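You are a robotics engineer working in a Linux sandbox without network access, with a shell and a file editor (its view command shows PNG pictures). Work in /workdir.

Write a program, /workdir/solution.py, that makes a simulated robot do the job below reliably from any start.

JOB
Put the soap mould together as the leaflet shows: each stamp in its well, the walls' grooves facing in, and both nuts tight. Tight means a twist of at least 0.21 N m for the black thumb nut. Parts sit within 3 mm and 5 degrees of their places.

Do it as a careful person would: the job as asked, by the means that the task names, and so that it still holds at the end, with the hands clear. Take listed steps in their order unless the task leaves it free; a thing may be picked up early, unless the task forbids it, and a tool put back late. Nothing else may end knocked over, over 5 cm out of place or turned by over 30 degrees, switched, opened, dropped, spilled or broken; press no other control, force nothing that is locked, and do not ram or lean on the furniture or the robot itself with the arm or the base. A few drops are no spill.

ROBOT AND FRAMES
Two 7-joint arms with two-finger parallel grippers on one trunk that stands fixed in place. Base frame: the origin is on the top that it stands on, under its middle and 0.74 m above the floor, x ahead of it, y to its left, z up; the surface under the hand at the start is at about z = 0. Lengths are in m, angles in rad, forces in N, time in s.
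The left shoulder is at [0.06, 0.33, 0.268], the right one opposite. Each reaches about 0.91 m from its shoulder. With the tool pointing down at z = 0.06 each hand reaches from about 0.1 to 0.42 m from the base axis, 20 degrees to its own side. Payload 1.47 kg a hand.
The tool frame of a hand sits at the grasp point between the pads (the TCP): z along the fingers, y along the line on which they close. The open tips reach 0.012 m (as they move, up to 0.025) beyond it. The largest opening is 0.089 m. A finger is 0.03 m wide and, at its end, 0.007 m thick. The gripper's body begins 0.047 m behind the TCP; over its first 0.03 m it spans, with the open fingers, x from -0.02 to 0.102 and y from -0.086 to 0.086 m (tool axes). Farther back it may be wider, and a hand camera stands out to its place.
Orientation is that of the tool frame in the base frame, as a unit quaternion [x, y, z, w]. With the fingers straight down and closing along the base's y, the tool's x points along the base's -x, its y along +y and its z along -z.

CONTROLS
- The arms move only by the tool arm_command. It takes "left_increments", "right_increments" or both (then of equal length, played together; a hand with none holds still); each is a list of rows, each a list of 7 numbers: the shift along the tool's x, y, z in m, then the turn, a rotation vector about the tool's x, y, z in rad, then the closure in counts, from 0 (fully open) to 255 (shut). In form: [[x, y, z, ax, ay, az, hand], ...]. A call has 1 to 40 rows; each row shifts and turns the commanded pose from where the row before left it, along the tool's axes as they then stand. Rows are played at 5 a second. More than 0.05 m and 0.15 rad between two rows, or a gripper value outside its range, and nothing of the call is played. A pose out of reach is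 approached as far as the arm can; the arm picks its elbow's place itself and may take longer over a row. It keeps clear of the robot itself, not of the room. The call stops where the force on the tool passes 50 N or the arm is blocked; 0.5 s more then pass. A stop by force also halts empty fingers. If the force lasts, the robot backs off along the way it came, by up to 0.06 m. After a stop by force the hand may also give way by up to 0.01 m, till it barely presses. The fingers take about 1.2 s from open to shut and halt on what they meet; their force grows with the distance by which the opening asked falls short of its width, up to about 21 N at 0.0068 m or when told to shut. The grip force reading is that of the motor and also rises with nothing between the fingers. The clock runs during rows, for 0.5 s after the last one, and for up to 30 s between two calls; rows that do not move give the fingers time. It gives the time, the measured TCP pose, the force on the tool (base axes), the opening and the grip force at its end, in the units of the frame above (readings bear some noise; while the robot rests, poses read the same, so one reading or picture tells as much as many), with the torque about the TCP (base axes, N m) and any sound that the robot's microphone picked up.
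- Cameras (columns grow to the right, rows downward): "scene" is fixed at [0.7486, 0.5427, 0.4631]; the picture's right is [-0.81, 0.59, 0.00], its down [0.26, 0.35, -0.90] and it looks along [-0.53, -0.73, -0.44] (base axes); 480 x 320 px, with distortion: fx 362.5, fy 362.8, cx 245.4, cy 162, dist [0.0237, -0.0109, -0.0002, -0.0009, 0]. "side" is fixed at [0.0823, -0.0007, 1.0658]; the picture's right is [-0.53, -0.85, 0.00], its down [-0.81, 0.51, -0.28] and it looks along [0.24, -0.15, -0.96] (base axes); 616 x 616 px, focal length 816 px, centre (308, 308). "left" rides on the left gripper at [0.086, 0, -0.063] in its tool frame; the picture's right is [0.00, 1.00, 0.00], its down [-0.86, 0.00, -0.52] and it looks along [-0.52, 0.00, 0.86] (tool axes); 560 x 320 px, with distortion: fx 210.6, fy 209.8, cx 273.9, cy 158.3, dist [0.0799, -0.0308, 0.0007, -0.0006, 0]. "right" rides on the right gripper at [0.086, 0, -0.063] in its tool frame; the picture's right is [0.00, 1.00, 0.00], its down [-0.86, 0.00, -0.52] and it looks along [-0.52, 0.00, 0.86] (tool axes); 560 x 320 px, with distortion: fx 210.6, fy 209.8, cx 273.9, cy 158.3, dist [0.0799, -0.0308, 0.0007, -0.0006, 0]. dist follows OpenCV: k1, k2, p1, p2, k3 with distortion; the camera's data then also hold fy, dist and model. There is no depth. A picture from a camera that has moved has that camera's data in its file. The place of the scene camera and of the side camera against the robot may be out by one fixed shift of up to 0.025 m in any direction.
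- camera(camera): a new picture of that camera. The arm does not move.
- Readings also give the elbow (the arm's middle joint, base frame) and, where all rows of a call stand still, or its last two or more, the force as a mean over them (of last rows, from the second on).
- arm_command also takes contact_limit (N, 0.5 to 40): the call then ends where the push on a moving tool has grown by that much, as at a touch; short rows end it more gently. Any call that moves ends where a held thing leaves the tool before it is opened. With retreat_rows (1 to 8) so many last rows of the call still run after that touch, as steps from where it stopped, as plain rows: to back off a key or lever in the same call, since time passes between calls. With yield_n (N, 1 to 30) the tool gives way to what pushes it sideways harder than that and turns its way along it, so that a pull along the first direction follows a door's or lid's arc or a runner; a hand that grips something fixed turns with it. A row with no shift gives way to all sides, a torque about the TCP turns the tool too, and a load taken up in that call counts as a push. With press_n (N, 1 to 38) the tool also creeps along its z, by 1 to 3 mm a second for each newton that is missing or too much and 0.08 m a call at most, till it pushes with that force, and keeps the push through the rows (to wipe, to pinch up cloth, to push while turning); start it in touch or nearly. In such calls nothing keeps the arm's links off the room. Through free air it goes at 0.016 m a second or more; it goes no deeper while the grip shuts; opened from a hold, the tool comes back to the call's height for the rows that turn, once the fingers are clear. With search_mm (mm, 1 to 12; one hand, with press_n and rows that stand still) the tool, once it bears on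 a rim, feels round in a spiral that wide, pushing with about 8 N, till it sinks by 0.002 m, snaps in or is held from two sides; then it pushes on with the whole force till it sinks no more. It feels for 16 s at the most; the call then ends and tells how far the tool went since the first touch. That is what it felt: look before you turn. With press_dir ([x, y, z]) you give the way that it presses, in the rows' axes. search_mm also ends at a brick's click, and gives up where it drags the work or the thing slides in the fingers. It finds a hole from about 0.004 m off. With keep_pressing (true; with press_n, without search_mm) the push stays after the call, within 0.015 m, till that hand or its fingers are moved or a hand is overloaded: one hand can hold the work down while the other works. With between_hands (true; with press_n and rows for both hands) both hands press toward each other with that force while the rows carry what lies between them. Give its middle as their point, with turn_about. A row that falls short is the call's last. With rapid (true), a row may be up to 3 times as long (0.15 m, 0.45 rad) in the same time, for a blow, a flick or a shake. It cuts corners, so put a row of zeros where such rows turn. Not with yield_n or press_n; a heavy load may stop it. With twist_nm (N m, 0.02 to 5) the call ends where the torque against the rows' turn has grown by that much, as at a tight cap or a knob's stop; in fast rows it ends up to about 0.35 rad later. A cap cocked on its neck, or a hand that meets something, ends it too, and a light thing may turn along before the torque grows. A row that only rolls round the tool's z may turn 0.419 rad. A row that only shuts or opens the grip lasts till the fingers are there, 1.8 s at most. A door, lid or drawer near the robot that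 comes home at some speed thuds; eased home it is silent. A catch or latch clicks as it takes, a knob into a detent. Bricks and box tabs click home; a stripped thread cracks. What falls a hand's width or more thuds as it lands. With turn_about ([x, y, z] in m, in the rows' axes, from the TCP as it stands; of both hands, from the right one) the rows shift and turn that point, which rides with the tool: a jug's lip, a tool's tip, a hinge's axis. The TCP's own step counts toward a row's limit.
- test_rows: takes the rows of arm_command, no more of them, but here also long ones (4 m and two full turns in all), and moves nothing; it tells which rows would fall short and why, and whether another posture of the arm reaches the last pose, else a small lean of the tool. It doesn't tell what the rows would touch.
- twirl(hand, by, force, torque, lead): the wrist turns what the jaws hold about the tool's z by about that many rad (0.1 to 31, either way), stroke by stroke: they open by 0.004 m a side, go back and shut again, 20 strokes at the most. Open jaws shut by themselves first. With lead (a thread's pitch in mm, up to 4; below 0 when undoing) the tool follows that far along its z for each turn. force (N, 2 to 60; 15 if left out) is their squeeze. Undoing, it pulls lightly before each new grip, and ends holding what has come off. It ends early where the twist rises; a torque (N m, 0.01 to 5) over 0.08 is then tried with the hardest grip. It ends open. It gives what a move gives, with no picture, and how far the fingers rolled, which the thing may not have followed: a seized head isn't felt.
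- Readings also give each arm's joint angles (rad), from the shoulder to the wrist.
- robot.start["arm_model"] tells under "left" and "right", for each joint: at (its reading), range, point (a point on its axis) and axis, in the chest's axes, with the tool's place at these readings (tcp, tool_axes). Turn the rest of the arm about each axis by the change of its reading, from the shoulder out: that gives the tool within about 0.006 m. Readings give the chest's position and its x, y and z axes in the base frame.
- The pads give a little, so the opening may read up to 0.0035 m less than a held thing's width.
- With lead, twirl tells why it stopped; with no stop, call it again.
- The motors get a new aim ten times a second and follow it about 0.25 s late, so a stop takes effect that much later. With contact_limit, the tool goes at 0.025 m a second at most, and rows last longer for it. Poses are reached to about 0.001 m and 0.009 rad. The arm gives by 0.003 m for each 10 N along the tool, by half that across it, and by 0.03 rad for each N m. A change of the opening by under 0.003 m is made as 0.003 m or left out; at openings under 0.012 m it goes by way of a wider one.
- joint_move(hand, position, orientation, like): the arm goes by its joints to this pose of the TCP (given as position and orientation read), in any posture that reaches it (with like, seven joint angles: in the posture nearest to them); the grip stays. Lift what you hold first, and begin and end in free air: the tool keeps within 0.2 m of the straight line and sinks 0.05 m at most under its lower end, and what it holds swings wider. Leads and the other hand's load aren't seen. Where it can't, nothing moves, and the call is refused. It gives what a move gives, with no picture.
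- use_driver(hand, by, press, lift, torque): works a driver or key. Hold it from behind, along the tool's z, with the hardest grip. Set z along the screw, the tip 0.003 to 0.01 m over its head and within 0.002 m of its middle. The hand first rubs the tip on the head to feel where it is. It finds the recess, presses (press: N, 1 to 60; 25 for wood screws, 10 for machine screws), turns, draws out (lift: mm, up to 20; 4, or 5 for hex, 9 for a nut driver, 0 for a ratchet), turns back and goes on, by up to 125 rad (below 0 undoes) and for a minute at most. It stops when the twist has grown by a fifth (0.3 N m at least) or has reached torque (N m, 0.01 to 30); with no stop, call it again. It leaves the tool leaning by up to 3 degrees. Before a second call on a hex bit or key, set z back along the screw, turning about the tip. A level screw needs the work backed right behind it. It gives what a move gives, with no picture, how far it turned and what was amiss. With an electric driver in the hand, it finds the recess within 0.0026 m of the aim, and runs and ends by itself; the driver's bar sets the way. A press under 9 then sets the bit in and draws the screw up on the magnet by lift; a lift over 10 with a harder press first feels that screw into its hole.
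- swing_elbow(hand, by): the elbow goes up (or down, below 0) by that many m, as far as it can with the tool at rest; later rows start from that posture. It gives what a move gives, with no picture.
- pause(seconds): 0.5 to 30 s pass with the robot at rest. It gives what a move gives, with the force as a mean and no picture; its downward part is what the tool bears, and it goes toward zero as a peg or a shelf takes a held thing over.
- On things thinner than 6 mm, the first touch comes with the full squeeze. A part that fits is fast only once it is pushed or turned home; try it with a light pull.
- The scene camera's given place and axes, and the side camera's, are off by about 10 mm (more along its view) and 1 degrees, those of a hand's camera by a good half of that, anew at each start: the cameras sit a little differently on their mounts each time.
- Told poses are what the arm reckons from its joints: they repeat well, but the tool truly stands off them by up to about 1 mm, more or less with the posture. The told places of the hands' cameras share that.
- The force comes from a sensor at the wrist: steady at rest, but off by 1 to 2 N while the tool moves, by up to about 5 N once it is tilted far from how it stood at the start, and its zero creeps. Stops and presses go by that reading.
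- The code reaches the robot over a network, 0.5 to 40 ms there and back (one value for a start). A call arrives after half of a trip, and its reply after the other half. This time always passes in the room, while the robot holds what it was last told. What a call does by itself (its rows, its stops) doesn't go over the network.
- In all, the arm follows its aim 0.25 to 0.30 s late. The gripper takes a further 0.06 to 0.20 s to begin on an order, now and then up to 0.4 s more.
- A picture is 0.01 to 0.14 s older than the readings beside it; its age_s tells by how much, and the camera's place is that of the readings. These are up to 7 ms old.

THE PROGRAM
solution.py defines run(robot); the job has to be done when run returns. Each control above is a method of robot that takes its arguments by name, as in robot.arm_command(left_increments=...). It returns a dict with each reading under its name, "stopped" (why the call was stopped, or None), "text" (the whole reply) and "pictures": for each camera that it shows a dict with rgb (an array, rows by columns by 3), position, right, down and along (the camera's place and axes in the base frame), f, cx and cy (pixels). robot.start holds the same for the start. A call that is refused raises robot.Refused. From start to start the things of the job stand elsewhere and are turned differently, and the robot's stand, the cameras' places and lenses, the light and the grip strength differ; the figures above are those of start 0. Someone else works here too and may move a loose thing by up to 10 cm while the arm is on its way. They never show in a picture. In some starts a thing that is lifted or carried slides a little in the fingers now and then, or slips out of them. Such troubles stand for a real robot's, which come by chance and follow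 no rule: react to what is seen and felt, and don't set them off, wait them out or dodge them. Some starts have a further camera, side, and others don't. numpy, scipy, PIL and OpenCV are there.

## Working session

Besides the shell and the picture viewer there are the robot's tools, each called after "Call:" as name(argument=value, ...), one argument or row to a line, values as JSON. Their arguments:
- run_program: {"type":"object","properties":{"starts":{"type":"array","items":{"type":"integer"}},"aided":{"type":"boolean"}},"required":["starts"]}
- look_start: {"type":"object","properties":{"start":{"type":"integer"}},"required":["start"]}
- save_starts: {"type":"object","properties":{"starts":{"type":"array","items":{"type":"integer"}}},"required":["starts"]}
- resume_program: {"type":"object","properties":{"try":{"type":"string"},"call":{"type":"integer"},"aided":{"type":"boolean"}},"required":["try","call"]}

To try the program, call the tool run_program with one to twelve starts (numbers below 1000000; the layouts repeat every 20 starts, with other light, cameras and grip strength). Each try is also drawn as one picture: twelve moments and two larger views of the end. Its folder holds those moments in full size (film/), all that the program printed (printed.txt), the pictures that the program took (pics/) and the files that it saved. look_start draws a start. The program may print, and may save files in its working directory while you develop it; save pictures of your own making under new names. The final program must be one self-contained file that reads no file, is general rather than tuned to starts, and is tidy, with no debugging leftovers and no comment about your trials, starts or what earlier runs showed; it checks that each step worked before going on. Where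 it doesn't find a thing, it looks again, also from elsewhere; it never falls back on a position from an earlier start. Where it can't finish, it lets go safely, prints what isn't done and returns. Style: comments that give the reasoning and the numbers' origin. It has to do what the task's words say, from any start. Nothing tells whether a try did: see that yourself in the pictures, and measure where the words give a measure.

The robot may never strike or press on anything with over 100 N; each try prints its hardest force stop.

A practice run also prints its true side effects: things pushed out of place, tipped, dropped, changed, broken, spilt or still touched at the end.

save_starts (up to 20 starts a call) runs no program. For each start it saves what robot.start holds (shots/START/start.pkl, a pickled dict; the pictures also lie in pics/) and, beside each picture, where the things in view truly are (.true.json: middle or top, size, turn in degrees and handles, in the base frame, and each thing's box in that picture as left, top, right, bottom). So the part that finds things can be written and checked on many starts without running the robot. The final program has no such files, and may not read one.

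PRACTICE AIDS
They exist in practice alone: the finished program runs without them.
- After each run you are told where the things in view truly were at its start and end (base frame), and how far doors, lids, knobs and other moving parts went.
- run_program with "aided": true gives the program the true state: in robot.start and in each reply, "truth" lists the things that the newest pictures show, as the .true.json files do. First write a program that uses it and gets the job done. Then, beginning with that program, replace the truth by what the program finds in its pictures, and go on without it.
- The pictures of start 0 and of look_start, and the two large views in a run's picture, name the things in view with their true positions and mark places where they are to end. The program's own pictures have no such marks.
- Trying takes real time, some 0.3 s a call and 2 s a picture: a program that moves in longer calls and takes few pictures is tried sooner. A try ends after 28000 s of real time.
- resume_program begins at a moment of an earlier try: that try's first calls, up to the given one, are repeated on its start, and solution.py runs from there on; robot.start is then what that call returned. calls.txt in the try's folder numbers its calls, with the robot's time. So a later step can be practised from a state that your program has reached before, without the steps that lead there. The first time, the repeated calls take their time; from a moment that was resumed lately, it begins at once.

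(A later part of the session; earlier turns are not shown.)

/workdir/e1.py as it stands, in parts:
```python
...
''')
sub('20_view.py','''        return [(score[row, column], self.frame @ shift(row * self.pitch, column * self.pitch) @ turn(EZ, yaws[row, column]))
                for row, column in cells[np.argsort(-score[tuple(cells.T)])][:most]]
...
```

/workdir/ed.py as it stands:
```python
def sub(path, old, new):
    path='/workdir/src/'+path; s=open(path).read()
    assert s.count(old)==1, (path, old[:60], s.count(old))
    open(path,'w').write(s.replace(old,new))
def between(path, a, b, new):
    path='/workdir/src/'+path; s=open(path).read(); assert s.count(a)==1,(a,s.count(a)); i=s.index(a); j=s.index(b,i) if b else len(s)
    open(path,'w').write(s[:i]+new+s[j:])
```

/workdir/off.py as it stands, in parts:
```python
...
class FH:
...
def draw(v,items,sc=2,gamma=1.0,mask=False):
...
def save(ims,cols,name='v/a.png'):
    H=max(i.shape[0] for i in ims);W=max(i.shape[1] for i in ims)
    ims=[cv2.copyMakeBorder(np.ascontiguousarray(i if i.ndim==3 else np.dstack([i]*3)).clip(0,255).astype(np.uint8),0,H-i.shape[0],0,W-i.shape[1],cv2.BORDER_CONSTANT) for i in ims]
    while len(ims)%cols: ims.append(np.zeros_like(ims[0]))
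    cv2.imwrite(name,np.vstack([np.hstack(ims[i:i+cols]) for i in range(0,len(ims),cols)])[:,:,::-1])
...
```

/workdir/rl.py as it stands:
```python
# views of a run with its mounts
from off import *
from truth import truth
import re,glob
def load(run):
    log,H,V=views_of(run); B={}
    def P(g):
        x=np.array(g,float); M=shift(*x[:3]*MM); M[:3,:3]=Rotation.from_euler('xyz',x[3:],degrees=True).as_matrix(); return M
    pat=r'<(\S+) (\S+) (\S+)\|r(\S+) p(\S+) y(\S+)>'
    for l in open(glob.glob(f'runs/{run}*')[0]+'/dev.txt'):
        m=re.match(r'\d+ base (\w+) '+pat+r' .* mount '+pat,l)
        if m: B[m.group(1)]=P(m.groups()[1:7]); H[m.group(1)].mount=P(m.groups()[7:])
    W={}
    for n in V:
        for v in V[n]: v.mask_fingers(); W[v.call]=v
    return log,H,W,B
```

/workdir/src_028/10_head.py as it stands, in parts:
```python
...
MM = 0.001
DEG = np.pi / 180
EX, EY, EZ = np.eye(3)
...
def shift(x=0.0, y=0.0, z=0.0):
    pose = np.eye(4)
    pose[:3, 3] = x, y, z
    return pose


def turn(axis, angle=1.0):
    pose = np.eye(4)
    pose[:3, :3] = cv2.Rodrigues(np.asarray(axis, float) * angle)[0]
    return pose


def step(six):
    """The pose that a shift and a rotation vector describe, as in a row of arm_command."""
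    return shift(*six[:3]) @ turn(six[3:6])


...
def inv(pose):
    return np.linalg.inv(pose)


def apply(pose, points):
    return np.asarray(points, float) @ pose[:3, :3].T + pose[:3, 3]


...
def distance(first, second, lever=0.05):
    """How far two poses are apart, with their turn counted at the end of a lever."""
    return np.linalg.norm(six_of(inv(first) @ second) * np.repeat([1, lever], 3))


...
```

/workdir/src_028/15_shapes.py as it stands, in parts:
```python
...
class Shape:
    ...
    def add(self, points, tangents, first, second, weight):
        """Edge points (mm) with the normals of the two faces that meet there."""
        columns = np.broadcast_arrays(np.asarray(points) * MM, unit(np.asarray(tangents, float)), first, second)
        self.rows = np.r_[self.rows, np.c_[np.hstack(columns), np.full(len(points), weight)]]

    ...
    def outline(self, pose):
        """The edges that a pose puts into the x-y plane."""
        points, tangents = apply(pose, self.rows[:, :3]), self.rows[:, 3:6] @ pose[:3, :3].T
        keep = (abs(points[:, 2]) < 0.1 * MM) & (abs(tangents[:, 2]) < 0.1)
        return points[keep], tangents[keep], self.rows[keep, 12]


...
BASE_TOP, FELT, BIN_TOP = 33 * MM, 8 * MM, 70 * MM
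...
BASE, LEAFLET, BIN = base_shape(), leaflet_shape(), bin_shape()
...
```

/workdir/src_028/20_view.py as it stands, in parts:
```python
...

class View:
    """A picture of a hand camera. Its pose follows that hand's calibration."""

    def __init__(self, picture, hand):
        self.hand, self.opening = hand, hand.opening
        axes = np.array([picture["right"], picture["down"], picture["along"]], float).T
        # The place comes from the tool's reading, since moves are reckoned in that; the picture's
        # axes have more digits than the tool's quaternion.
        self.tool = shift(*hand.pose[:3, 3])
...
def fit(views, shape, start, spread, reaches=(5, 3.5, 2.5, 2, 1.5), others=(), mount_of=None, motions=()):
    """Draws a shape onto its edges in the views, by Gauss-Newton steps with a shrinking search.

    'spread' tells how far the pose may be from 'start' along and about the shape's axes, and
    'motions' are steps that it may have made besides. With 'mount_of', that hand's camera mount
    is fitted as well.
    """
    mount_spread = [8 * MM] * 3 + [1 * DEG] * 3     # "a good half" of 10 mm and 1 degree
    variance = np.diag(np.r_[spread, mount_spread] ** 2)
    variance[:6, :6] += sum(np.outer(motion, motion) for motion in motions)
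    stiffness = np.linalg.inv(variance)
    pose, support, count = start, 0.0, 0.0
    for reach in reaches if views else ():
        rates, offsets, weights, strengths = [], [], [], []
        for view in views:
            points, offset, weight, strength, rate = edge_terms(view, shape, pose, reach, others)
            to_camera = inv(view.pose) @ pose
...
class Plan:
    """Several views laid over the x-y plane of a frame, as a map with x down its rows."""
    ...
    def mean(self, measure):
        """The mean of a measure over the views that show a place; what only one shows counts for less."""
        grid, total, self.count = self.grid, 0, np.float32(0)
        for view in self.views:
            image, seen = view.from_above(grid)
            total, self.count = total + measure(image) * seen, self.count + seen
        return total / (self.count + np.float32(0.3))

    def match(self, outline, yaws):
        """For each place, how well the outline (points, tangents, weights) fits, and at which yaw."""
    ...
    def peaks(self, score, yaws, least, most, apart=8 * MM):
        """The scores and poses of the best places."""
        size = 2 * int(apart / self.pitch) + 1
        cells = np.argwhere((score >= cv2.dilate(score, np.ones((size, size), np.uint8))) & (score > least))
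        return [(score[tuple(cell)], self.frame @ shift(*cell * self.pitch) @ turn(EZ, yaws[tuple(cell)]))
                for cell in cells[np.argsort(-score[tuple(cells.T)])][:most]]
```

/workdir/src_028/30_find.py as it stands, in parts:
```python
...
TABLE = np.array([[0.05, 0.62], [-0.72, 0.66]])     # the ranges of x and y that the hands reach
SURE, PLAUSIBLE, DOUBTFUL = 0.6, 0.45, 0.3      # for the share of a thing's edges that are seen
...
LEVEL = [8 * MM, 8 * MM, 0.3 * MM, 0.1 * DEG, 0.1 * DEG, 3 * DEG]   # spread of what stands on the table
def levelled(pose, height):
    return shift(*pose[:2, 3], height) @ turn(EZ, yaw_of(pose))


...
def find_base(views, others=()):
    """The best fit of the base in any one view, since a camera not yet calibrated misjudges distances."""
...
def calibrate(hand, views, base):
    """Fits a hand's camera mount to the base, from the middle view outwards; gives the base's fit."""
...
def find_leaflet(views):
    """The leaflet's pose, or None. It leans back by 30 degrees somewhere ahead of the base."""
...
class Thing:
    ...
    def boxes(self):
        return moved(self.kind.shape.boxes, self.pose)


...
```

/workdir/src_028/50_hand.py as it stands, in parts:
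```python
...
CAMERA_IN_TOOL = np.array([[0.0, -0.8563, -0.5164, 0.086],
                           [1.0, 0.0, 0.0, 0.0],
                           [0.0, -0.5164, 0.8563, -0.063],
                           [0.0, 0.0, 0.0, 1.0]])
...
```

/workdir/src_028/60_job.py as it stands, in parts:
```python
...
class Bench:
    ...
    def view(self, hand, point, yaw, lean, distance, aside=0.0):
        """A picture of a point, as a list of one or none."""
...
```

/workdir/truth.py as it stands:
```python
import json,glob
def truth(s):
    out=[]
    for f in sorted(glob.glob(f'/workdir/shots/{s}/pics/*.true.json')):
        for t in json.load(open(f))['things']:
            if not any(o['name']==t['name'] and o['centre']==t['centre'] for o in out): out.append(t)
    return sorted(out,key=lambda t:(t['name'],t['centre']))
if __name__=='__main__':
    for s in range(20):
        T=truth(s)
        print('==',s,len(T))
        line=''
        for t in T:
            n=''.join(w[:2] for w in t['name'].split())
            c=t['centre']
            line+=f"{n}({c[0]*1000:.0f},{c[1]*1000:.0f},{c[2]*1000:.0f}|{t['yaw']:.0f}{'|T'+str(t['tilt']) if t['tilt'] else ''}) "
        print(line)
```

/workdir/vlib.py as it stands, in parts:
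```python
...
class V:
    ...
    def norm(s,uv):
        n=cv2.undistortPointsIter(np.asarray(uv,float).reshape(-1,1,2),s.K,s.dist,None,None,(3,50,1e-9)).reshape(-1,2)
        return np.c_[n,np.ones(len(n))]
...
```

```bash
cd /workdir && grep -n "class FH" -A6 rl.py; grep -n "def draw" -A16 rl.py; grep -n "def save" -A10 rl.py; cat > pv.py <<'E'
# views from the pics folder of an unaided run
from sv import *
import json,main
dev.quiet=True
def picviews(run,opening=0.0889,most=10**9):
    d=glob.glob(f'/workdir/runs/{run}*')[0]; H={n:FH(n) for n in ('left','right')}; V=[]
    for f in sorted(glob.glob(d+'/pics/*.png')):
        n,cam=os.path.basename(f)[:-4].split('_')
        if int(n)==0 or int(n)>most or cam not in H: continue
        p=json.load(open(f[:-3]+'json')); p['rgb']=cv2.imread(f)[...,::-1]
        c=shift(*p['position']); c[:3,:3]=Rotation.from_matrix(np.array([p['right'],p['down'],p['along']]).T).as_matrix()
        h=H[cam]; h.pose=c@inv(CAMERA_IN_TOOL); h.opening=opening
        v=View(p,h); v.raw=p['rgb']; v.call=int(n); V.append(v)
    return H,V
E
cat > t50.py <<'E'
from pv import *
H,V=picviews('028_start214')
print(len(V),[ (v.call,v.hand.name[0]) for v in V])
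i=0
for vary in range(3):
    S=V[i:i+14]; R=V[i+14:i+19]; L=V[i+19:i+24]; i+=24
    b=find_base(S); print('rough',dev.fmt(b.pose),b.support,b.count)
    for h,vs in (('right',R),('left',L)):
        H[h].mount=np.eye(4); f=calibrate(H[h],vs,b.pose); print(h,[v.call for v in vs],dev.fmt(f.pose),round(f.support,3),round(f.count),dev.fmt(H[h].mount))
E
export OMP_NUM_THREADS=1 OPENBLAS_NUM_THREADS=1; python t50.py
```

```text
72 [(6, 'l'), (10, 'l'), (13, 'l'), (17, 'l'), (20, 'l'), (24, 'l'), (28, 'l'), (33, 'r'), (36, 'r'), (40, 'r'), (43, 'r'), (47, 'r'), (50, 'r'), (54, 'r'), (58, 'r'), (61, 'r'), (65, 'r'), (68, 'r'), (72, 'r'), (79, 'l'), (82, 'l'), (86, 'l'), (89, 'l'), (93, 'l'), (98, 'l'), (101, 'l'), (105, 'l'), (108, 'l'), (112, 'l'), (115, 'l'), (119, 'l'), (123, 'r'), (127, 'r'), (130, 'r'), (134, 'r'), (137, 'r'), (140, 'r'), (144, 'r'), (147, 'r'), (151, 'r'), (154, 'r'), (157, 'r'), (161, 'r'), (167, 'l'), (170, 'l'), (173, 'l'), (177, 'l'), (180, 'l'), (185, 'l'), (188, 'l'), (192, 'l'), (196, 'l'), (199, 'l'), (202, 'l'), (205, 'l'), (210, 'r'), (213, 'r'), (217, 'r'), (221, 'r'), (224, 'r'), (227, 'r'), (230, 'r'), (234, 'r'), (237, 'r'), (240, 'r'), (243, 'r'), (246, 'r'), (251, 'l'), (254, 'l'), (257, 'l'), (260, 'l'), (264, 'l')]
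rough <343.6 -193.2 36.8|r-0.3 p-0.8 y-1.1> 0.8341486837288545 324.65419135491385
right [58, 61, 65, 68, 72] <350.9 -193.0 32.8|r0.1 p0.0 y8.5> 0.423 2196 <-11.3 -2.2 6.5|r-0.6 p2.4 y-9.2>
left [79, 82, 86, 89, 93] <337.2 -185.0 32.6|r-0.1 p0.1 y-1.2> 0.795 2312 <-1.2 -2.0 10.3|r-0.9 p-0.4 y-0.1>
rough <332.8 -171.8 31.3|r-1.0 p1.0 y8.5> 0.8526700121564079 376.76567961704944
right [147, 151, 154, 157, 161] <329.0 -165.9 33.1|r-0.0 p-0.1 y7.1> 0.241 2272 <8.4 1.1 -0.8|r-1.6 p-3.6 y-0.9>
left [167, 170, 173, 177, 180] <335.3 -166.9 33.0|r-0.0 p-0.0 y9.9> 0.226 2330 <14.1 -0.1 -2.8|r0.8 p-5.4 y-4.4>
rough <326.1 -180.0 29.5|r-0.2 p4.2 y-1.4> 0.7437677737475641 315.4664155661449
right [234, 237, 240, 243, 246] <327.6 -178.7 33.0|r-0.0 p0.0 y-0.6> 0.917 31 <-0.0 0.5 -0.2|r-0.0 p0.0 y0.0>
left [251, 254, 257, 260, 264] <333.6 -193.5 33.0|r-0.0 p0.0 y-1.0> 0.96 80 <-2.9 0.7 3.8|r-0.6 p-0.4 y-0.2>
```

```bash
cd /workdir && cat rl.py | head -60; grep -n "def draw" -A16 *.py | head -50
```

```text
# views of a run with its mounts
from off import *
from truth import truth
import re,glob
def load(run):
    log,H,V=views_of(run); B={}
    def P(g):
        x=np.array(g,float); M=shift(*x[:3]*MM); M[:3,:3]=Rotation.from_euler('xyz',x[3:],degrees=True).as_matrix(); return M
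    pat=r'<(\S+) (\S+) (\S+)\|r(\S+) p(\S+) y(\S+)>'
    for l in open(glob.glob(f'runs/{run}*')[0]+'/dev.txt'):
        m=re.match(r'\d+ base (\w+) '+pat+r' .* mount '+pat,l)
        if m: B[m.group(1)]=P(m.groups()[1:7]); H[m.group(1)].mount=P(m.groups()[7:])
    W={}
    for n in V:
        for v in V[n]: v.mask_fingers(); W[v.call]=v
    return log,H,W,B
off.py:15:def draw(v,items,sc=2,gamma=1.0,mask=False):
off.py-16-    im=cv2.resize((255*(v.raw/255.)**gamma).astype(np.uint8),None,fx=sc,fy=sc,interpolation=cv2.INTER_CUBIC)
off.py-17-    for it in items:
off.py-18-        shape,pose=it[:2]
off.py-19-        pts=shape.visible_edges(apply(inv(pose),v.pose[:3,3]))[0]
off.py-20-        if not len(pts): continue
off.py-21-        for u in v.project(apply(pose,pts)):
off.py-22-            if abs(u).max()<2000: cv2.circle(im,tuple(((u+0.5)*sc-0.5).round().astype(int)),1 if sc>2 else 0,it[2] if len(it)>2 else (0,255,0),-1)
off.py-23-    if mask:
off.py-24-        m=cv2.resize(v.fingers,None,fx=sc,fy=sc,interpolation=cv2.INTER_NEAREST)
off.py-25-        cv2.drawContours(im,cv2.findContours(m,cv2.RETR_LIST,cv2.CHAIN_APPROX_NONE)[0],-1,(255,0,255),1)
off.py-26-    return im
off.py-27-def save(ims,cols,name='v/a.png'):
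off.py-28-    H=max(i.shape[0] for i in ims);W=max(i.shape[1] for i in ims)
off.py-29-    ims=[cv2.copyMakeBorder(np.ascontiguousarray(i if i.ndim==3 else np.dstack([i]*3)).clip(0,255).astype(np.uint8),0,H-i.shape[0],0,W-i.shape[1],cv2.BORDER_CONSTANT) for i in ims]
off.py-30-    while len(ims)%cols: ims.append(np.zeros_like(ims[0]))
off.py-31-    cv2.imwrite(name,np.vstack([np.hstack(ims[i:i+cols]) for i in range(0,len(ims),cols)])[:,:,::-1])
```

```bash
cd /workdir && cat > t50.py <<'E'
from pv import *
H,V=picviews('028_start214')
W={v.call:v for v in V}
T=shift(0.337,-0.185,BASE_TOP)@turn(EZ,-1.1*DEG)
for grp in ([6,10,13,17,20,24,28,33,36,40,43,47,50,54],[98,101,105,108,112,115,119,123,127,130,134,137,140,144],[185,188,192,196,199,202,205,210,213,217,221,224,227,230]):
    for c in grp:
        b=find_base([W[c]])
        if b and b.support>0.4: print(c,W[c].hand.name,dev.fmt(b.pose),round(b.support,2),round(b.count))
    print()
for grp in ([58,61,65,68,72],[147,151,154,157,161],[234,237,240,243,246]):
    H['right'].mount=np.eye(4); f=calibrate(H['right'],[W[c] for c in grp],T); print(dev.fmt(f.pose),f.support,dev.fmt(H['right'].mount))
H['right'].mount=np.eye(4)
save([draw(W[c],[(BASE,T)],sc=1) for c in (58,61,65,68,72,54)],2)
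E
export OMP_NUM_THREADS=1 OPENBLAS_NUM_THREADS=1; python t50.py
```

```text
6 left <398.5 171.6 27.9|r-1.6 p0.7 y90.0> 0.57 340
10 left <273.8 412.6 33.8|r0.8 p-0.8 y-0.1> 0.45 446
17 left <429.9 57.6 35.3|r-1.7 p-0.3 y90.0> 0.4 495
20 left <267.0 232.5 37.0|r-0.5 p0.4 y89.8> 0.41 498
24 left <408.1 214.5 32.0|r0.3 p0.9 y89.9> 0.42 440
28 left <340.0 -188.4 43.3|r0.6 p0.7 y178.8> 0.78 400
33 right <343.3 -169.9 39.1|r-0.9 p-0.1 y-0.3> 0.46 273
36 right <345.6 -177.0 40.5|r0.9 p-0.2 y-1.1> 0.84 228
40 right <343.6 -193.2 36.8|r-0.3 p-0.8 y-1.1> 0.83 325
43 right <343.4 -178.3 40.8|r0.6 p-0.4 y-0.9> 0.8 332
47 right <345.9 -177.8 39.5|r0.7 p-0.6 y-1.2> 0.81 331
50 right <329.2 -175.9 38.4|r0.2 p0.8 y-1.1> 0.79 477
54 right <344.6 -178.1 37.4|r0.5 p-0.4 y-1.0> 0.74 415

98 left <265.7 421.2 31.1|r1.7 p-0.2 y-0.2> 0.48 303
101 left <351.9 431.4 41.1|r1.8 p1.6 y0.0> 0.43 300
112 left <293.7 217.6 31.7|r-1.2 p-0.9 y89.4> 0.45 430
119 left <337.0 -189.4 44.1|r-1.1 p-0.3 y-1.1> 0.81 348
123 right <335.4 -174.2 40.0|r-0.2 p0.7 y-0.6> 0.67 321
130 right <347.1 -188.4 40.1|r0.0 p-1.0 y-1.2> 0.84 455
134 right <338.4 -176.0 41.4|r-1.0 p-0.1 y179.1> 0.75 347
137 right <340.3 -174.5 38.1|r-0.9 p0.0 y178.7> 0.78 350
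140 right <325.9 -181.9 37.2|r-0.5 p1.0 y-1.1> 0.85 377

188 left <129.1 594.1 30.3|r0.5 p0.0 y90.6> 0.56 252
202 left <278.7 218.1 30.8|r2.4 p-0.2 y90.0> 0.46 416
205 left <331.4 -188.9 34.6|r-0.7 p-1.2 y177.9> 0.48 328
210 right <322.2 -171.3 29.2|r0.2 p1.7 y-0.5> 0.63 268
213 right <266.3 -344.4 34.2|r-0.9 p-0.4 y0.5> 0.45 423
217 right <347.2 -182.4 38.6|r1.0 p-0.6 y-1.3> 0.81 282
224 right <333.4 -175.1 34.9|r0.4 p0.8 y-1.2> 0.83 315
227 right <326.5 -187.8 37.2|r-0.5 p-0.3 y178.5> 0.57 308
230 right <412.0 36.9 31.0|r0.9 p-1.1 y90.7> 0.42 403

<336.7 -185.0 32.9|r-0.0 p0.1 y-1.1> 0.7850481588172334 <3.1 4.1 8.3|r-0.6 p0.8 y0.2>
<336.5 -184.9 32.6|r0.0 p0.1 y-1.2> 0.7905044229844841 <3.5 4.1 8.6|r-0.6 p0.7 y0.3>
<336.5 -190.6 33.0|r0.0 p0.0 y9.6> 0.42311684056900756 <-1.4 -1.7 2.7|r0.5 p-0.1 y0.2>
```

View /workdir/v/a.png

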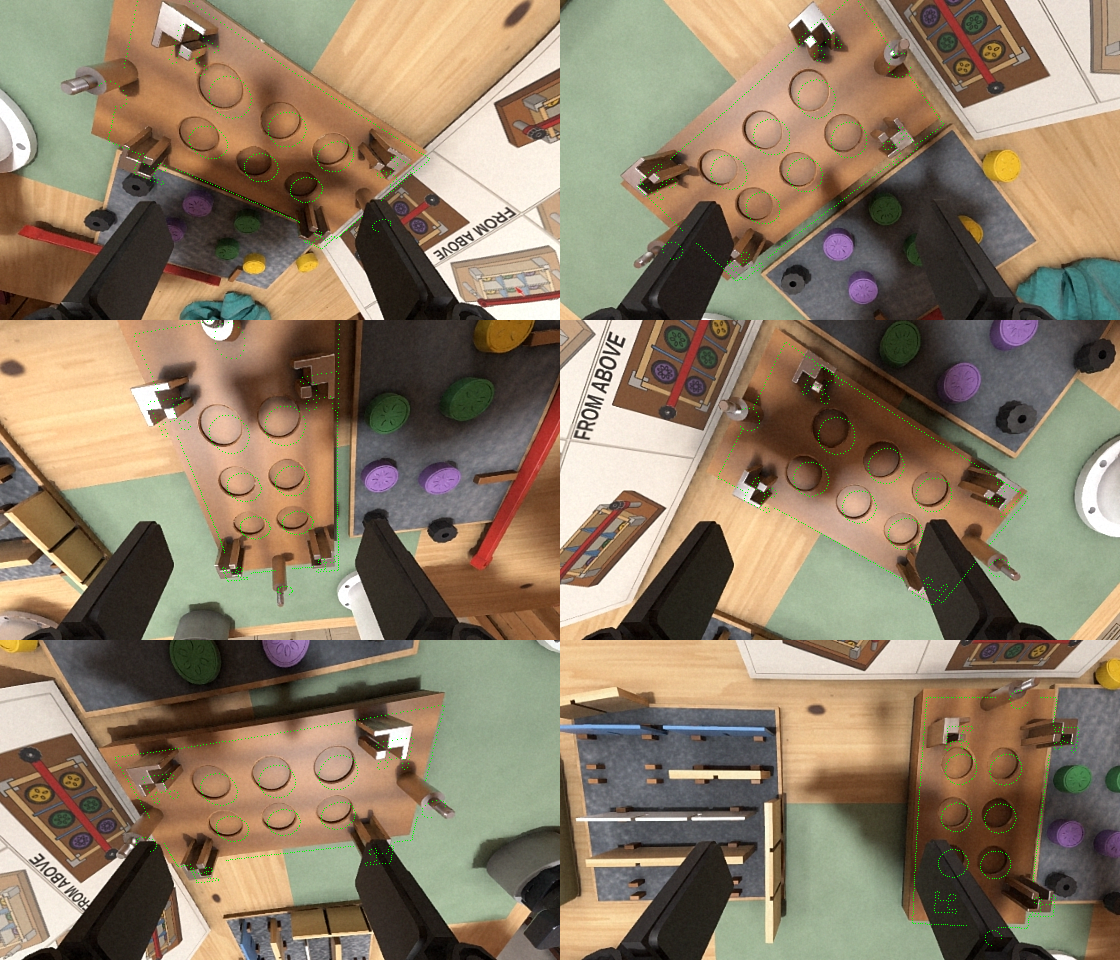

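```bash
cd /workdir && grep -h " base .*mount" runs/02[0-4]*/dev.txt | sed 's/.*> \([0-9.]*\) mount/\1/' | sort -u | head -90 | paste - - ; ls runs | tail -50 | tr '\n' ' '; df -h . | tail -1
```

```text
0.70 <-7.2 3.6 12.8|r-0.5 p0.2 y-0.2>	0.72 <0.1 7.5 -6.9|r-0.9 p-0.0 y-0.1>
0.72 <2.8 0.9 5.6|r0.2 p0.4 y0.6>	0.72 <5.2 3.5 -5.7|r0.9 p0.1 y-0.1>
0.73 <-0.5 7.4 4.2|r0.5 p-0.3 y0.5>	0.73 <-2.8 1.5 -0.7|r-0.3 p-0.5 y0.7>
0.73 <1.4 2.0 -2.3|r-0.6 p-0.2 y0.7>	0.73 <1.5 3.3 12.2|r-0.3 p0.5 y0.3>
0.74 <-1.2 7.4 -5.7|r-0.4 p-0.2 y-0.0>	0.74 <-2.3 2.6 -0.1|r-0.3 p0.0 y-0.0>
0.74 <-2.7 1.5 -0.0|r0.2 p0.2 y0.1>	0.74 <-4.0 0.9 -2.9|r-0.2 p0.5 y0.2>
0.74 <1.4 3.5 -1.1|r0.5 p-0.6 y0.5>	0.74 <4.5 4.7 -3.4|r-0.3 p0.4 y-0.2>
0.75 <0.2 -2.9 -9.1|r0.2 p-0.4 y-0.6>	0.75 <1.6 1.5 -0.5|r-0.5 p-0.3 y-0.3>
0.76 <-0.2 0.9 5.3|r-0.6 p0.1 y0.3>	0.76 <-5.3 -0.9 -8.9|r0.5 p0.5 y0.3>
0.76 <-5.8 -0.1 -4.0|r0.3 p0.5 y-0.3>	0.76 <0.2 2.6 1.0|r0.3 p-0.0 y0.4>
0.76 <0.2 3.2 1.6|r0.0 p0.2 y0.7>	0.76 <0.7 -1.6 -0.1|r0.7 p-0.6 y-0.0>
0.76 <2.0 1.9 10.0|r-0.3 p0.1 y-0.6>	0.77 <-0.9 1.5 0.6|r-0.0 p0.1 y-0.2>
0.77 <-2.1 0.8 10.7|r-0.2 p-0.0 y-0.2>	0.77 <-2.3 4.1 8.4|r-0.1 p0.1 y0.6>
0.77 <-2.4 6.3 5.3|r0.1 p0.3 y0.4>	0.77 <5.4 4.8 4.1|r-0.3 p0.1 y-0.6>
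0.77 <6.1 -3.2 9.8|r0.1 p0.0 y0.2>	0.78 <-0.7 0.1 7.9|r-0.3 p0.1 y0.0>
0.78 <-2.1 1.4 -7.5|r-0.1 p0.3 y-0.6>	0.78 <-2.3 -2.1 -1.0|r-0.2 p-0.0 y-0.4>
0.78 <-3.3 6.2 5.0|r0.3 p-0.1 y-0.1>	0.78 <-3.9 7.0 -1.2|r-0.8 p-0.3 y-0.2>
0.78 <0.1 0.8 -4.3|r0.2 p-0.0 y-0.8>	0.78 <0.2 -4.1 -14.3|r-0.7 p0.6 y-0.2>
0.78 <2.9 6.7 -2.9|r-0.1 p0.4 y-0.2>	0.78 <3.4 2.7 -5.5|r0.3 p0.5 y0.3>
0.78 <7.7 -3.0 -1.7|r0.3 p-0.2 y-0.0>	0.79 <-0.2 6.0 -11.6|r0.1 p-0.2 y0.2>
0.79 <-1.4 5.4 -1.0|r0.3 p-0.2 y-0.4>	0.79 <-2.8 1.0 10.7|r-0.7 p0.1 y-0.1>
0.79 <-3.3 -7.2 2.3|r-0.5 p0.4 y-0.8>	0.79 <-6.1 -1.6 -8.5|r-0.4 p-0.5 y-0.2>
0.79 <1.5 -3.6 -8.3|r-0.3 p0.1 y-0.1>	0.79 <1.9 -1.5 7.6|r-0.2 p0.9 y-0.2>
0.79 <2.5 0.2 6.3|r-0.1 p0.3 y0.4>	0.79 <3.3 -0.8 -5.7|r0.2 p0.2 y-0.2>
0.79 <6.3 -0.5 4.0|r0.4 p0.4 y0.6>	0.79 <6.5 1.5 -4.7|r-0.1 p-0.4 y0.3>
0.80 <-0.7 -3.0 9.2|r-0.2 p0.2 y-0.3>	0.80 <-2.2 -2.5 -2.9|r0.0 p-0.3 y-0.2>
0.80 <-3.9 6.7 0.5|r0.2 p-0.1 y-0.2>	0.80 <-4.0 -3.8 6.0|r0.4 p0.3 y-0.4>
0.80 <-5.4 6.2 -0.3|r-0.5 p0.2 y0.1>	0.80 <2.2 -2.1 4.2|r-0.0 p-0.8 y0.1>
0.80 <4.2 -4.5 0.8|r-0.3 p0.2 y-0.2>	0.80 <4.3 1.0 8.0|r0.4 p-0.3 y-0.4>
0.80 <4.6 -0.6 2.6|r-0.5 p-0.2 y-0.1>	0.80 <4.6 -2.9 2.8|r0.1 p-0.2 y-0.3>
0.80 <5.6 0.1 5.5|r0.1 p-0.4 y0.2>	0.80 <7.6 -2.9 -1.8|r0.3 p-0.2 y-0.1>
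0.81 <-1.8 -1.6 -10.8|r0.3 p0.0 y-0.0>	0.81 <-2.0 -1.5 -10.6|r0.3 p0.1 y0.1>
0.81 <-2.1 5.3 1.1|r0.0 p-0.4 y-0.2>	0.81 <-2.5 -0.4 -10.5|r-0.7 p0.1 y-0.8>
0.81 <0.6 -0.3 -9.0|r-0.1 p0.7 y-0.5>	0.81 <1.2 -1.1 -3.6|r-0.2 p-0.4 y0.6>
0.81 <1.5 -1.0 -3.5|r-0.2 p-0.5 y0.6>	0.81 <1.6 1.7 2.0|r-0.0 p0.1 y0.3>
0.81 <2.7 1.0 13.3|r-0.4 p-0.0 y-0.4>	0.81 <3.3 -3.1 0.6|r0.2 p0.6 y-0.0>
0.82 <-0.4 -3.4 4.9|r-0.1 p0.3 y-0.0>	0.82 <0.6 -0.1 -0.9|r-0.0 p-0.1 y-0.2>
0.82 <1.9 -2.0 -1.6|r-0.5 p0.3 y-0.2>	
020_start105 020_start106 020_start107 020_start108 020_start110 020_start111 020_start114 020_start116 020_start118 021_start121 021_start127 021_start129 021_start132 021_start133 021_start135 022_start140 022_start147 023_start141 023_start142 023_start143 023_start144 023_start145 023_start148 023_start149 023_start150 023_start157 023_start159 024_start166 024_start171 024_start172 024_start173 024_start174 024_start175 024_start176 024_start178 025_start175 026_start175 027_start175 028_start203 028_start206 028_start207 028_start208 028_start211 028_start212 028_start213 028_start214 028_start215 028_start216 028_start218 028_start219 /dev/vda        252G   11G   72G  13% /
```

```bash
cd /workdir && cat > t51.py <<'E'
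# caches calibration sets with their true mounts
from pv import *
import pickle
from truth import truth
out=[]
for d in sorted(glob.glob('runs/02[0-48]_*')):
    run=os.path.basename(d); n=int(run.split('start')[1])
    H,V=picviews(run,most=100)
    hs=''.join(v.hand.name[0] for v in V)
    if not hs.startswith('l'*7+'r'*12+'l'*5): print(run,hs); continue
    b=[t for t in truth(n%20) if 'base' in t['name']][0]; T=shift(*b['centre'][:2],BASE_TOP)@turn(EZ,b['yaw']*DEG)
    for h,vs in (('right',V[14:19]),('left',V[19:24])):
        f=calibrate(H[h],vs,T)
        if f.support<0.65: print(run,h,'bad',f.support); continue
        out.append((run,h,[v.call for v in vs],f.pose,H[h].mount.copy(),f.support))
pickle.dump(out,open('calsets.pkl','wb')); print(len(out),min(o[5] for o in out))
E
export OMP_NUM_THREADS=1 OPENBLAS_NUM_THREADS=1; time python t51.py
```

```text
020_start118 left bad 0.3894820723410245
023_start148 left bad 0.27348071023580917
024_start173 right bad 0.4513268792329841
028_start219 left bad 0.3825778804027537
96 0.7001236957376913
real	0m46.962s
user	0m43.525s
sys	0m0.789s
```

```bash
cd /workdir && cat > t52.py <<'E'
from pv import *
import pickle,time,sys
from scipy.optimize import least_squares
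sets=pickle.load(open('calsets.pkl','rb'))
def calA(hand,views,base): hand.mount=np.eye(4); return calibrate(hand,views,base)
def calC(hand,views,base):
    hand.mount=np.eye(4)
    corners=BASE.boxes[-1].corners()
    sights=[(view,find_base([view])) for view in views]
    sights=[(view,apply(inv(view.pose)@found.pose@turn(EZ,np.pi*(found.pose[:3,0]@base[:3,0]<0)),corners)) for view,found in sights if found and found.support>PLAUSIBLE and np.linalg.norm((found.pose-base)[:3,3])<0.05]
    def poses(x): return step(x[:6]*np.repeat([8*MM,DEG],3)), levelled(base,BASE_TOP)@shift(*x[6:8]*0.02)@turn(EZ,x[8]*3*DEG)
    def errors(x):
        mount,pose=poses(x)
        return np.concatenate([x]+[(apply(inv(view.told@mount)@pose,corners)-seen).ravel()/(3*MM) for view,seen in sights])
    hand.mount,base=poses(least_squares(errors,np.zeros(9),loss='soft_l1').x)
    calC.info=len(sights),hand.mount.copy()
    for _ in range(2):
        found=fit(views,BASE,levelled(base,BASE_TOP),LEVEL,(6,4,3,2,1.5,1.5),mount_of=hand); base=found.pose
    return found
rng=np.random.default_rng(int(sys.argv[2])); gain=float(sys.argv[1]); res={}; last=None
for run,h,calls,B,M,sup in sets:
    if run!=last: H,V=picviews(run,most=100); W={v.call:v for v in V}; last=run
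    vs=[W[c] for c in calls]; R=step(rng.normal(size=6)*gain*np.array([3.7*MM,3.7*MM,6.5*MM,.4*DEG,.4*DEG,.4*DEG]))
    for v in vs: v.told=v.told@M@inv(R)
    start=B@shift(*rng.normal(size=2)*7*MM*gain)@turn(EZ,rng.normal()*0.4*DEG)
    for f in (calA,calC):
        t=time.time(); r=f(H[h],vs,start); e=distance(H[h].mount,R,0.2); res.setdefault(f.__name__,[]).append((e,r.support,time.time()-t))
        if e>1.5*MM: print(run,h,f.__name__,round(e/MM,1),round(r.support,2),dev.fmt(R),*((calC.info[0],dev.fmt(calC.info[1])) if f is calC else ()),flush=True)
for k,r in res.items():
    r=np.array(r); print(k,'bad',(r[:,0]>1.5*MM).sum(),'of',len(r),'median err',np.median(r[:,0])/MM,'time',r[:,2].mean())
E
export OMP_NUM_THREADS=1 OPENBLAS_NUM_THREADS=1; time python t52.py 1.3 1
```

```text
020_start103 right calA 26.3 0.22 <-3.8 -1.2 0.1|r-0.1 p0.7 y0.5>
020_start103 left calA 21.4 0.39 <-2.0 1.0 1.8|r1.1 p-0.6 y-0.2>
020_start106 left calA 18.4 0.34 <0.9 -7.8 -10.1|r0.5 p0.4 y-0.3>
020_start108 left calA 17.5 0.29 <2.3 -5.0 5.6|r0.8 p-0.8 y-1.3>
020_start114 left calA 23.1 0.37 <0.5 -0.1 1.5|r-0.9 p0.4 y-0.3>
020_start116 left calA 28.6 0.42 <0.8 -2.2 10.4|r0.5 p-1.4 y0.0>
020_start118 right calA 16.6 0.43 <2.6 -5.1 15.5|r1.0 p-0.6 y0.2>
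020_start118 right calC 12.8 0.36 <2.6 -5.1 15.5|r1.0 p-0.6 y0.2> 0 <0.0 0.0 0.0|r0.0 p-0.0 y0.0>
021_start129 right calA 28.8 0.26 <-7.7 8.7 -5.1|r-0.8 p0.3 y-0.2>
021_start129 right calC 7.3 0.47 <-7.7 8.7 -5.1|r-0.8 p0.3 y-0.2> 3 <-6.2 10.7 3.1|r-0.1 p-0.2 y-0.4>
021_start132 right calA 13.4 0.26 <3.0 -8.5 -8.7|r0.0 p-0.7 y0.0>
021_start132 left calA 19.4 0.31 <-3.0 1.6 -20.8|r1.6 p-0.4 y-0.4>
021_start132 left calC 24.6 0.29 <-3.0 1.6 -20.8|r1.6 p-0.4 y-0.4> 0 <0.0 0.0 0.0|r0.0 p-0.0 y0.0>
021_start133 right calA 6.8 0.5 <3.0 4.1 -3.8|r-0.1 p0.3 y-0.5>
021_start135 right calA 3.0 0.4 <3.2 8.6 -2.6|r-0.3 p-0.1 y-0.3>
023_start141 right calA 22.2 0.3 <-8.1 4.1 3.5|r0.5 p-0.2 y0.4>
023_start141 left calA 36.8 0.27 <3.2 4.8 -6.2|r-0.0 p0.0 y0.6>
023_start142 right calA 16.7 0.3 <3.6 10.2 -14.2|r-0.3 p0.7 y-0.7>
023_start142 right calC 21.1 0.18 <3.6 10.2 -14.2|r-0.3 p0.7 y-0.7> 0 <0.0 0.0 0.0|r0.0 p-0.0 y0.0>
023_start143 left calA 16.3 0.25 <0.9 1.1 -7.3|r0.4 p-0.7 y-0.3>
023_start144 right calA 37.2 0.25 <2.7 4.5 3.2|r0.6 p-0.5 y-1.2>
023_start145 right calA 17.7 0.33 <3.0 1.5 -3.0|r0.5 p-0.3 y0.1>
023_start145 left calA 20.6 0.27 <8.4 0.8 -1.6|r-0.3 p0.3 y0.0>
023_start149 right calA 17.8 0.33 <4.4 -1.3 0.3|r-0.3 p-0.4 y-0.1>
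023_start150 left calA 14.8 0.2 <1.4 2.8 -5.6|r-0.1 p0.3 y0.5>
023_start157 right calA 8.7 0.47 <4.8 6.1 -1.1|r-0.4 p-0.6 y0.1>
023_start157 left calA 27.4 0.25 <-1.8 2.7 -18.0|r0.1 p0.0 y-0.7>
023_start157 left calC 20.5 0.21 <-1.8 2.7 -18.0|r0.1 p0.0 y-0.7> 0 <0.0 0.0 0.0|r0.0 p-0.0 y0.0>
023_start159 right calA 23.6 0.34 <-5.8 5.3 -7.5|r0.3 p0.3 y0.1>
023_start159 left calA 17.6 0.38 <-6.2 -4.0 -1.4|r0.4 p0.1 y0.4>
024_start166 right calA 26.9 0.27 <-7.7 7.4 19.4|r-0.4 p0.0 y0.7>
024_start166 right calC 22.3 0.29 <-7.7 7.4 19.4|r-0.4 p0.0 y0.7> 1 <-2.2 -1.8 1.6|r0.7 p0.7 y0.5>
024_start166 left calA 15.0 0.3 <-2.7 -2.8 5.1|r0.1 p-0.6 y0.3>
024_start172 right calA 11.5 0.46 <-0.3 1.2 -6.2|r0.5 p0.5 y0.5>
024_start172 left calA 23.3 0.29 <8.6 0.9 -15.9|r0.2 p1.0 y0.4>
024_start172 left calC 20.7 0.3 <8.6 0.9 -15.9|r0.2 p1.0 y0.4> 1 <2.2 -1.5 0.9|r-1.9 p0.4 y0.3>
024_start174 right calA 28.8 0.27 <4.1 -4.4 -23.1|r-0.6 p0.0 y-1.6>
024_start174 right calC 22.6 0.29 <4.1 -4.4 -23.1|r-0.6 p0.0 y-1.6> 0 <0.0 0.0 0.0|r0.0 p-0.0 y0.0>
024_start174 left calA 10.3 0.46 <-7.1 -2.2 -4.6|r0.7 p0.2 y-0.8>
024_start175 right calA 43.6 0.23 <1.9 1.5 15.7|r-0.0 p-0.2 y-0.7>
024_start175 right calC 10.3 0.31 <1.9 1.5 15.7|r-0.0 p-0.2 y-0.7> 1 <1.2 -5.9 8.2|r0.0 p0.2 y0.0>
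024_start176 right calA 11.4 0.18 <3.7 -1.5 -5.8|r-0.4 p0.2 y-0.2>
024_start176 left calC 19.0 0.22 <-1.6 8.1 -15.9|r-0.2 p0.5 y-0.5> 0 <0.0 0.0 0.0|r0.0 p-0.0 y0.0>
024_start178 right calA 23.0 0.23 <0.7 1.9 5.0|r0.0 p0.6 y-0.4>
024_start178 left calA 23.8 0.32 <-2.6 5.0 1.5|r-0.3 p-0.6 y-0.3>
028_start203 right calA 22.1 0.23 <-2.3 4.9 -18.4|r-0.1 p-1.1 y0.1>
028_start203 right calC 22.8 0.21 <-2.3 4.9 -18.4|r-0.1 p-1.1 y0.1> 0 <0.0 0.0 0.0|r0.0 p-0.0 y0.0>
028_start203 left calA 26.7 0.27 <8.7 0.5 9.8|r-0.0 p-1.1 y0.3>
028_start206 left calA 4.8 0.43 <1.2 6.9 -6.9|r-0.3 p0.4 y-1.4>
028_start206 left calC 12.9 0.43 <1.2 6.9 -6.9|r-0.3 p0.4 y-1.4> 2 <-3.2 6.0 -6.6|r-0.1 p-0.0 y-0.3>
028_start207 left calA 19.2 0.2 <-17.1 -9.6 -4.5|r0.2 p-0.3 y-0.5>
028_start208 left calA 17.9 0.38 <4.6 8.3 -3.3|r0.5 p-0.4 y-0.5>
028_start213 right calA 6.9 0.45 <3.7 1.0 14.0|r-0.5 p-0.9 y0.5>
028_start213 left calA 21.5 0.24 <-0.3 -8.6 -3.1|r-1.1 p-0.2 y-1.1>
028_start214 right calA 11.1 0.34 <3.5 -3.3 -7.8|r-0.8 p0.5 y-0.1>
028_start214 left calA 27.4 0.32 <0.2 6.6 15.0|r-0.4 p-0.6 y-0.9>
028_start216 left calA 11.2 0.37 <1.1 0.2 1.4|r-0.7 p0.2 y0.7>
028_start218 left calA 26.0 0.29 <5.5 -7.3 0.0|r-1.1 p-0.2 y0.4>
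calA bad 46 of 96 median err 0.11706827176087418 time 0.3316454018155734
calC bad 12 of 96 median err 0.03796401212852413 time 0.9044637928406397
real	2m13.015s
user	2m10.637s
sys	0m0.427s
```

```bash
cd /workdir && grep -h " calibration " runs/02*/dev.txt | awk '{print ($3<0.6)?"bad":"ok"}' | sort | uniq -c; grep -n "find_base" src/*.py; sed -n '/^def find_base/,/^def find_leaflet/p' src/30_find.py; head -20 src/10_head.py
```

```text
      5 bad
     77 ok
src/30_find.py:30:def find_base(views, others=()):
src/60_job.py:120:            base = find_base(self.overview)
src/60_job.py:171:            rough = find_base(views)
def find_base(views, others=()):
    """The best fit of the base in any one view, since a camera not yet calibrated misjudges distances."""
    points, tangents, weights = BASE.outline(np.eye(4))
    starts = []
    for view in views:
        plan = Plan([view], shift(z=BASE_TOP), TABLE, 4 * MM)
        score, yaws = plan.match((points, tangents, np.ones_like(weights)), np.arange(0, 180, 3) * DEG)
        starts += [(score, view, pose) for score, pose in plan.peaks(score, yaws, 0.1, 2)]
    fits = [fit([view], BASE, pose, [8 * MM] * 3 + [1 * DEG] * 3, (5, 4, 3, 2, 1.5), others)
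            for _, view, pose in sorted(starts, key=lambda start: -start[0])[:10]]
    return max(fits, key=lambda found: found.support * min(found.count, 200), default=None)


def calibrate(hand, views, base):
    """Fits a hand's camera mount to the base, from the middle view outwards; gives the base's fit."""
    middle = len(views) // 2
    for some in (views[middle:middle + 1], views[middle - 1:middle + 2], views, views):
        found = fit(some, BASE, levelled(base, BASE_TOP), LEVEL, (12, 9, 6, 4, 3, 2) if len(some) < len(views)
                    else (6, 4, 3, 2, 1.5, 1.5), mount_of=hand)
        base = found.pose
    return found


def find_leaflet(views):
"""Puts the soap mould together in the leaflet's order.

The hands photograph the table and calibrate their cameras on the mould's base. Parts are found by
fitting the edges of their known shapes to the pictures. Each part is then looked at closely, taken
with a grip that is free both where it lies and where it belongs, felt into its seat, and looked at
again. A step that does not work out raises a Mishap, after which the part is looked for anew.
"""
import itertools
from functools import cache

import cv2
import numpy as np
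from scipy import fft
from scipy.spatial.transform import Rotation
import sys; sys.path.insert(0, '/workdir'); from dev import dev, recorder  # dev

MM = 0.001
DEG = np.pi / 180
EX, EY, EZ = np.eye(3)
```

```bash
cd /workdir && python - <<'E'
from ed import *
between('30_find.py','def find_base(','def find_leaflet(','''def find_base(views, area=TABLE):
    """The best fit of the base in any one view. A camera not yet calibrated misjudges distances by
    up to 15 mm, so the base may seem to stand higher or lower."""
    points, tangents, weights = BASE.outline(np.eye(4))
    starts = []
    for view, lift in itertools.product(views, np.array([-16, -8, 0, 8, 16]) * MM):
        plan = Plan([view], shift(z=BASE_TOP + lift), area, 4 * MM)
        score, yaws = plan.match((points, tangents, np.ones_like(weights)), np.arange(0, 180, 3) * DEG)
        starts += [(score, view, pose) for score, pose in plan.peaks(score, yaws, 0.1, 2)]
    fits = [fit([view], BASE, pose, [8 * MM] * 3 + [1 * DEG] * 3, (5, 4, 3, 2, 1.5))
            for _, view, pose in sorted(starts, key=lambda start: -start[0])[:8 + 2 * len(views)]]
    return max(fits, key=lambda found: found.support * min(found.count, 200), default=None)


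def calibrate(hand, views, base):
    """Fits a hand's camera mount to the base; gives the base's fit.

    A fit only draws in edges that are a few pixels off. So the base is first found in each view by
    itself, and the fit to all of them starts from the mount that makes these finds agree.
    """
    corners, sights = BASE.boxes[-1].corners(), []
    for view in views:
        found = find_base([view], np.add.outer(base[:2, 3], [-0.19, 0.19]))
        if found and found.support > SURE:
            pose = found.pose @ turn(EZ, np.pi * (found.pose[:3, 0] @ base[:3, 0] < 0))
            sights.append((view, apply(inv(view.pose) @ pose, corners)))

    def poses(unknown):
        return step(unknown[:6] * MOUNT_SPREAD), levelled(base, BASE_TOP) @ step(unknown[6:] * LEVEL)

    def errors(unknown):
        mount, pose = poses(unknown)
        return np.concatenate([unknown] + [(apply(inv(view.told @ mount) @ pose, corners) - seen).ravel() / (2 * MM)
                                           for view, seen in sights])

    hand.mount, pose = poses(optimize.least_squares(errors, np.zeros(12), loss="cauchy").x)
    for _ in range(2):
        found = fit(views, BASE, levelled(pose, BASE_TOP), LEVEL, (6, 4, 3, 2, 1.5, 1.5), mount_of=hand)
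        pose = found.pose
    return found


''')
sub('10_head.py','from scipy import fft','from scipy import fft, optimize')
sub('20_view.py','''    mount_spread = [8 * MM] * 3 + [1 * DEG] * 3     # "a good half" of 10 mm and 1 degree
    variance = np.diag(np.r_[spread, mount_spread] ** 2)''','''    variance = np.diag(np.r_[spread, MOUNT_SPREAD] ** 2)''')
sub('20_view.py','''class View:''','''MOUNT_SPREAD = [8 * MM] * 3 + [1 * DEG] * 3     # a hand's camera is off by "a good half" of 10 mm and 1 degree


class View:''')
E
sed -n '/^def calibrate/,/^def find_leaflet/p' src/30_find.py | tail -8; sh build.sh
cat > t52.py <<'E'
from pv import *
import pickle,time,sys
sets=pickle.load(open('calsets.pkl','rb'))
rng=np.random.default_rng(int(sys.argv[2])); gain=float(sys.argv[1]); res=[]; last=None
for run,h,calls,B,M,sup in sets:
    if run!=last: H,V=picviews(run,most=100); W={v.call:v for v in V}; last=run
    vs=[W[c] for c in calls]; R=step(rng.normal(size=6)*gain*np.array([3.7*MM,3.7*MM,6.5*MM,.4*DEG,.4*DEG,.4*DEG]))
    for v in vs: v.told=v.told@M@inv(R)
    start=B@shift(*rng.normal(size=2)*7*MM*gain)@turn(EZ,rng.normal()*0.4*DEG)
    H[h].mount=np.eye(4)
    t=time.time(); r=calibrate(H[h],vs,start); e=distance(H[h].mount,R,0.2); res.append((e,r.support,time.time()-t))
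    if e>0.7*MM:
        print(run,h,round(e/MM,1),round(r.support,2),dev.fmt(R),flush=True); H[h].mount=np.eye(4)
        for v in vs: f=find_base([v],np.add.outer(start[:2,3],[-0.19,0.19])); print('    ',dev.fmt(f.pose),round(f.support,2),round(f.count))
r=np.array(res); print('bad',(r[:,0]>1.5*MM).sum(),'of',len(r),'median err',np.median(r[:,0])/MM,'time',r[:,2].mean())
E
export OMP_NUM_THREADS=1 OPENBLAS_NUM_THREADS=1; time python t52.py 1.3 1
```

```text
    hand.mount, pose = poses(optimize.least_squares(errors, np.zeros(12), loss="cauchy").x)
    for _ in range(2):
        found = fit(views, BASE, levelled(pose, BASE_TOP), LEVEL, (6, 4, 3, 2, 1.5, 1.5), mount_of=hand)
        pose = found.pose
    return found


def find_leaflet(views):
bad 0 of 96 median err 0.03565261296098298 time 1.913029283285141
real	3m18.255s
user	3m15.122s
sys	0m0.553s
```

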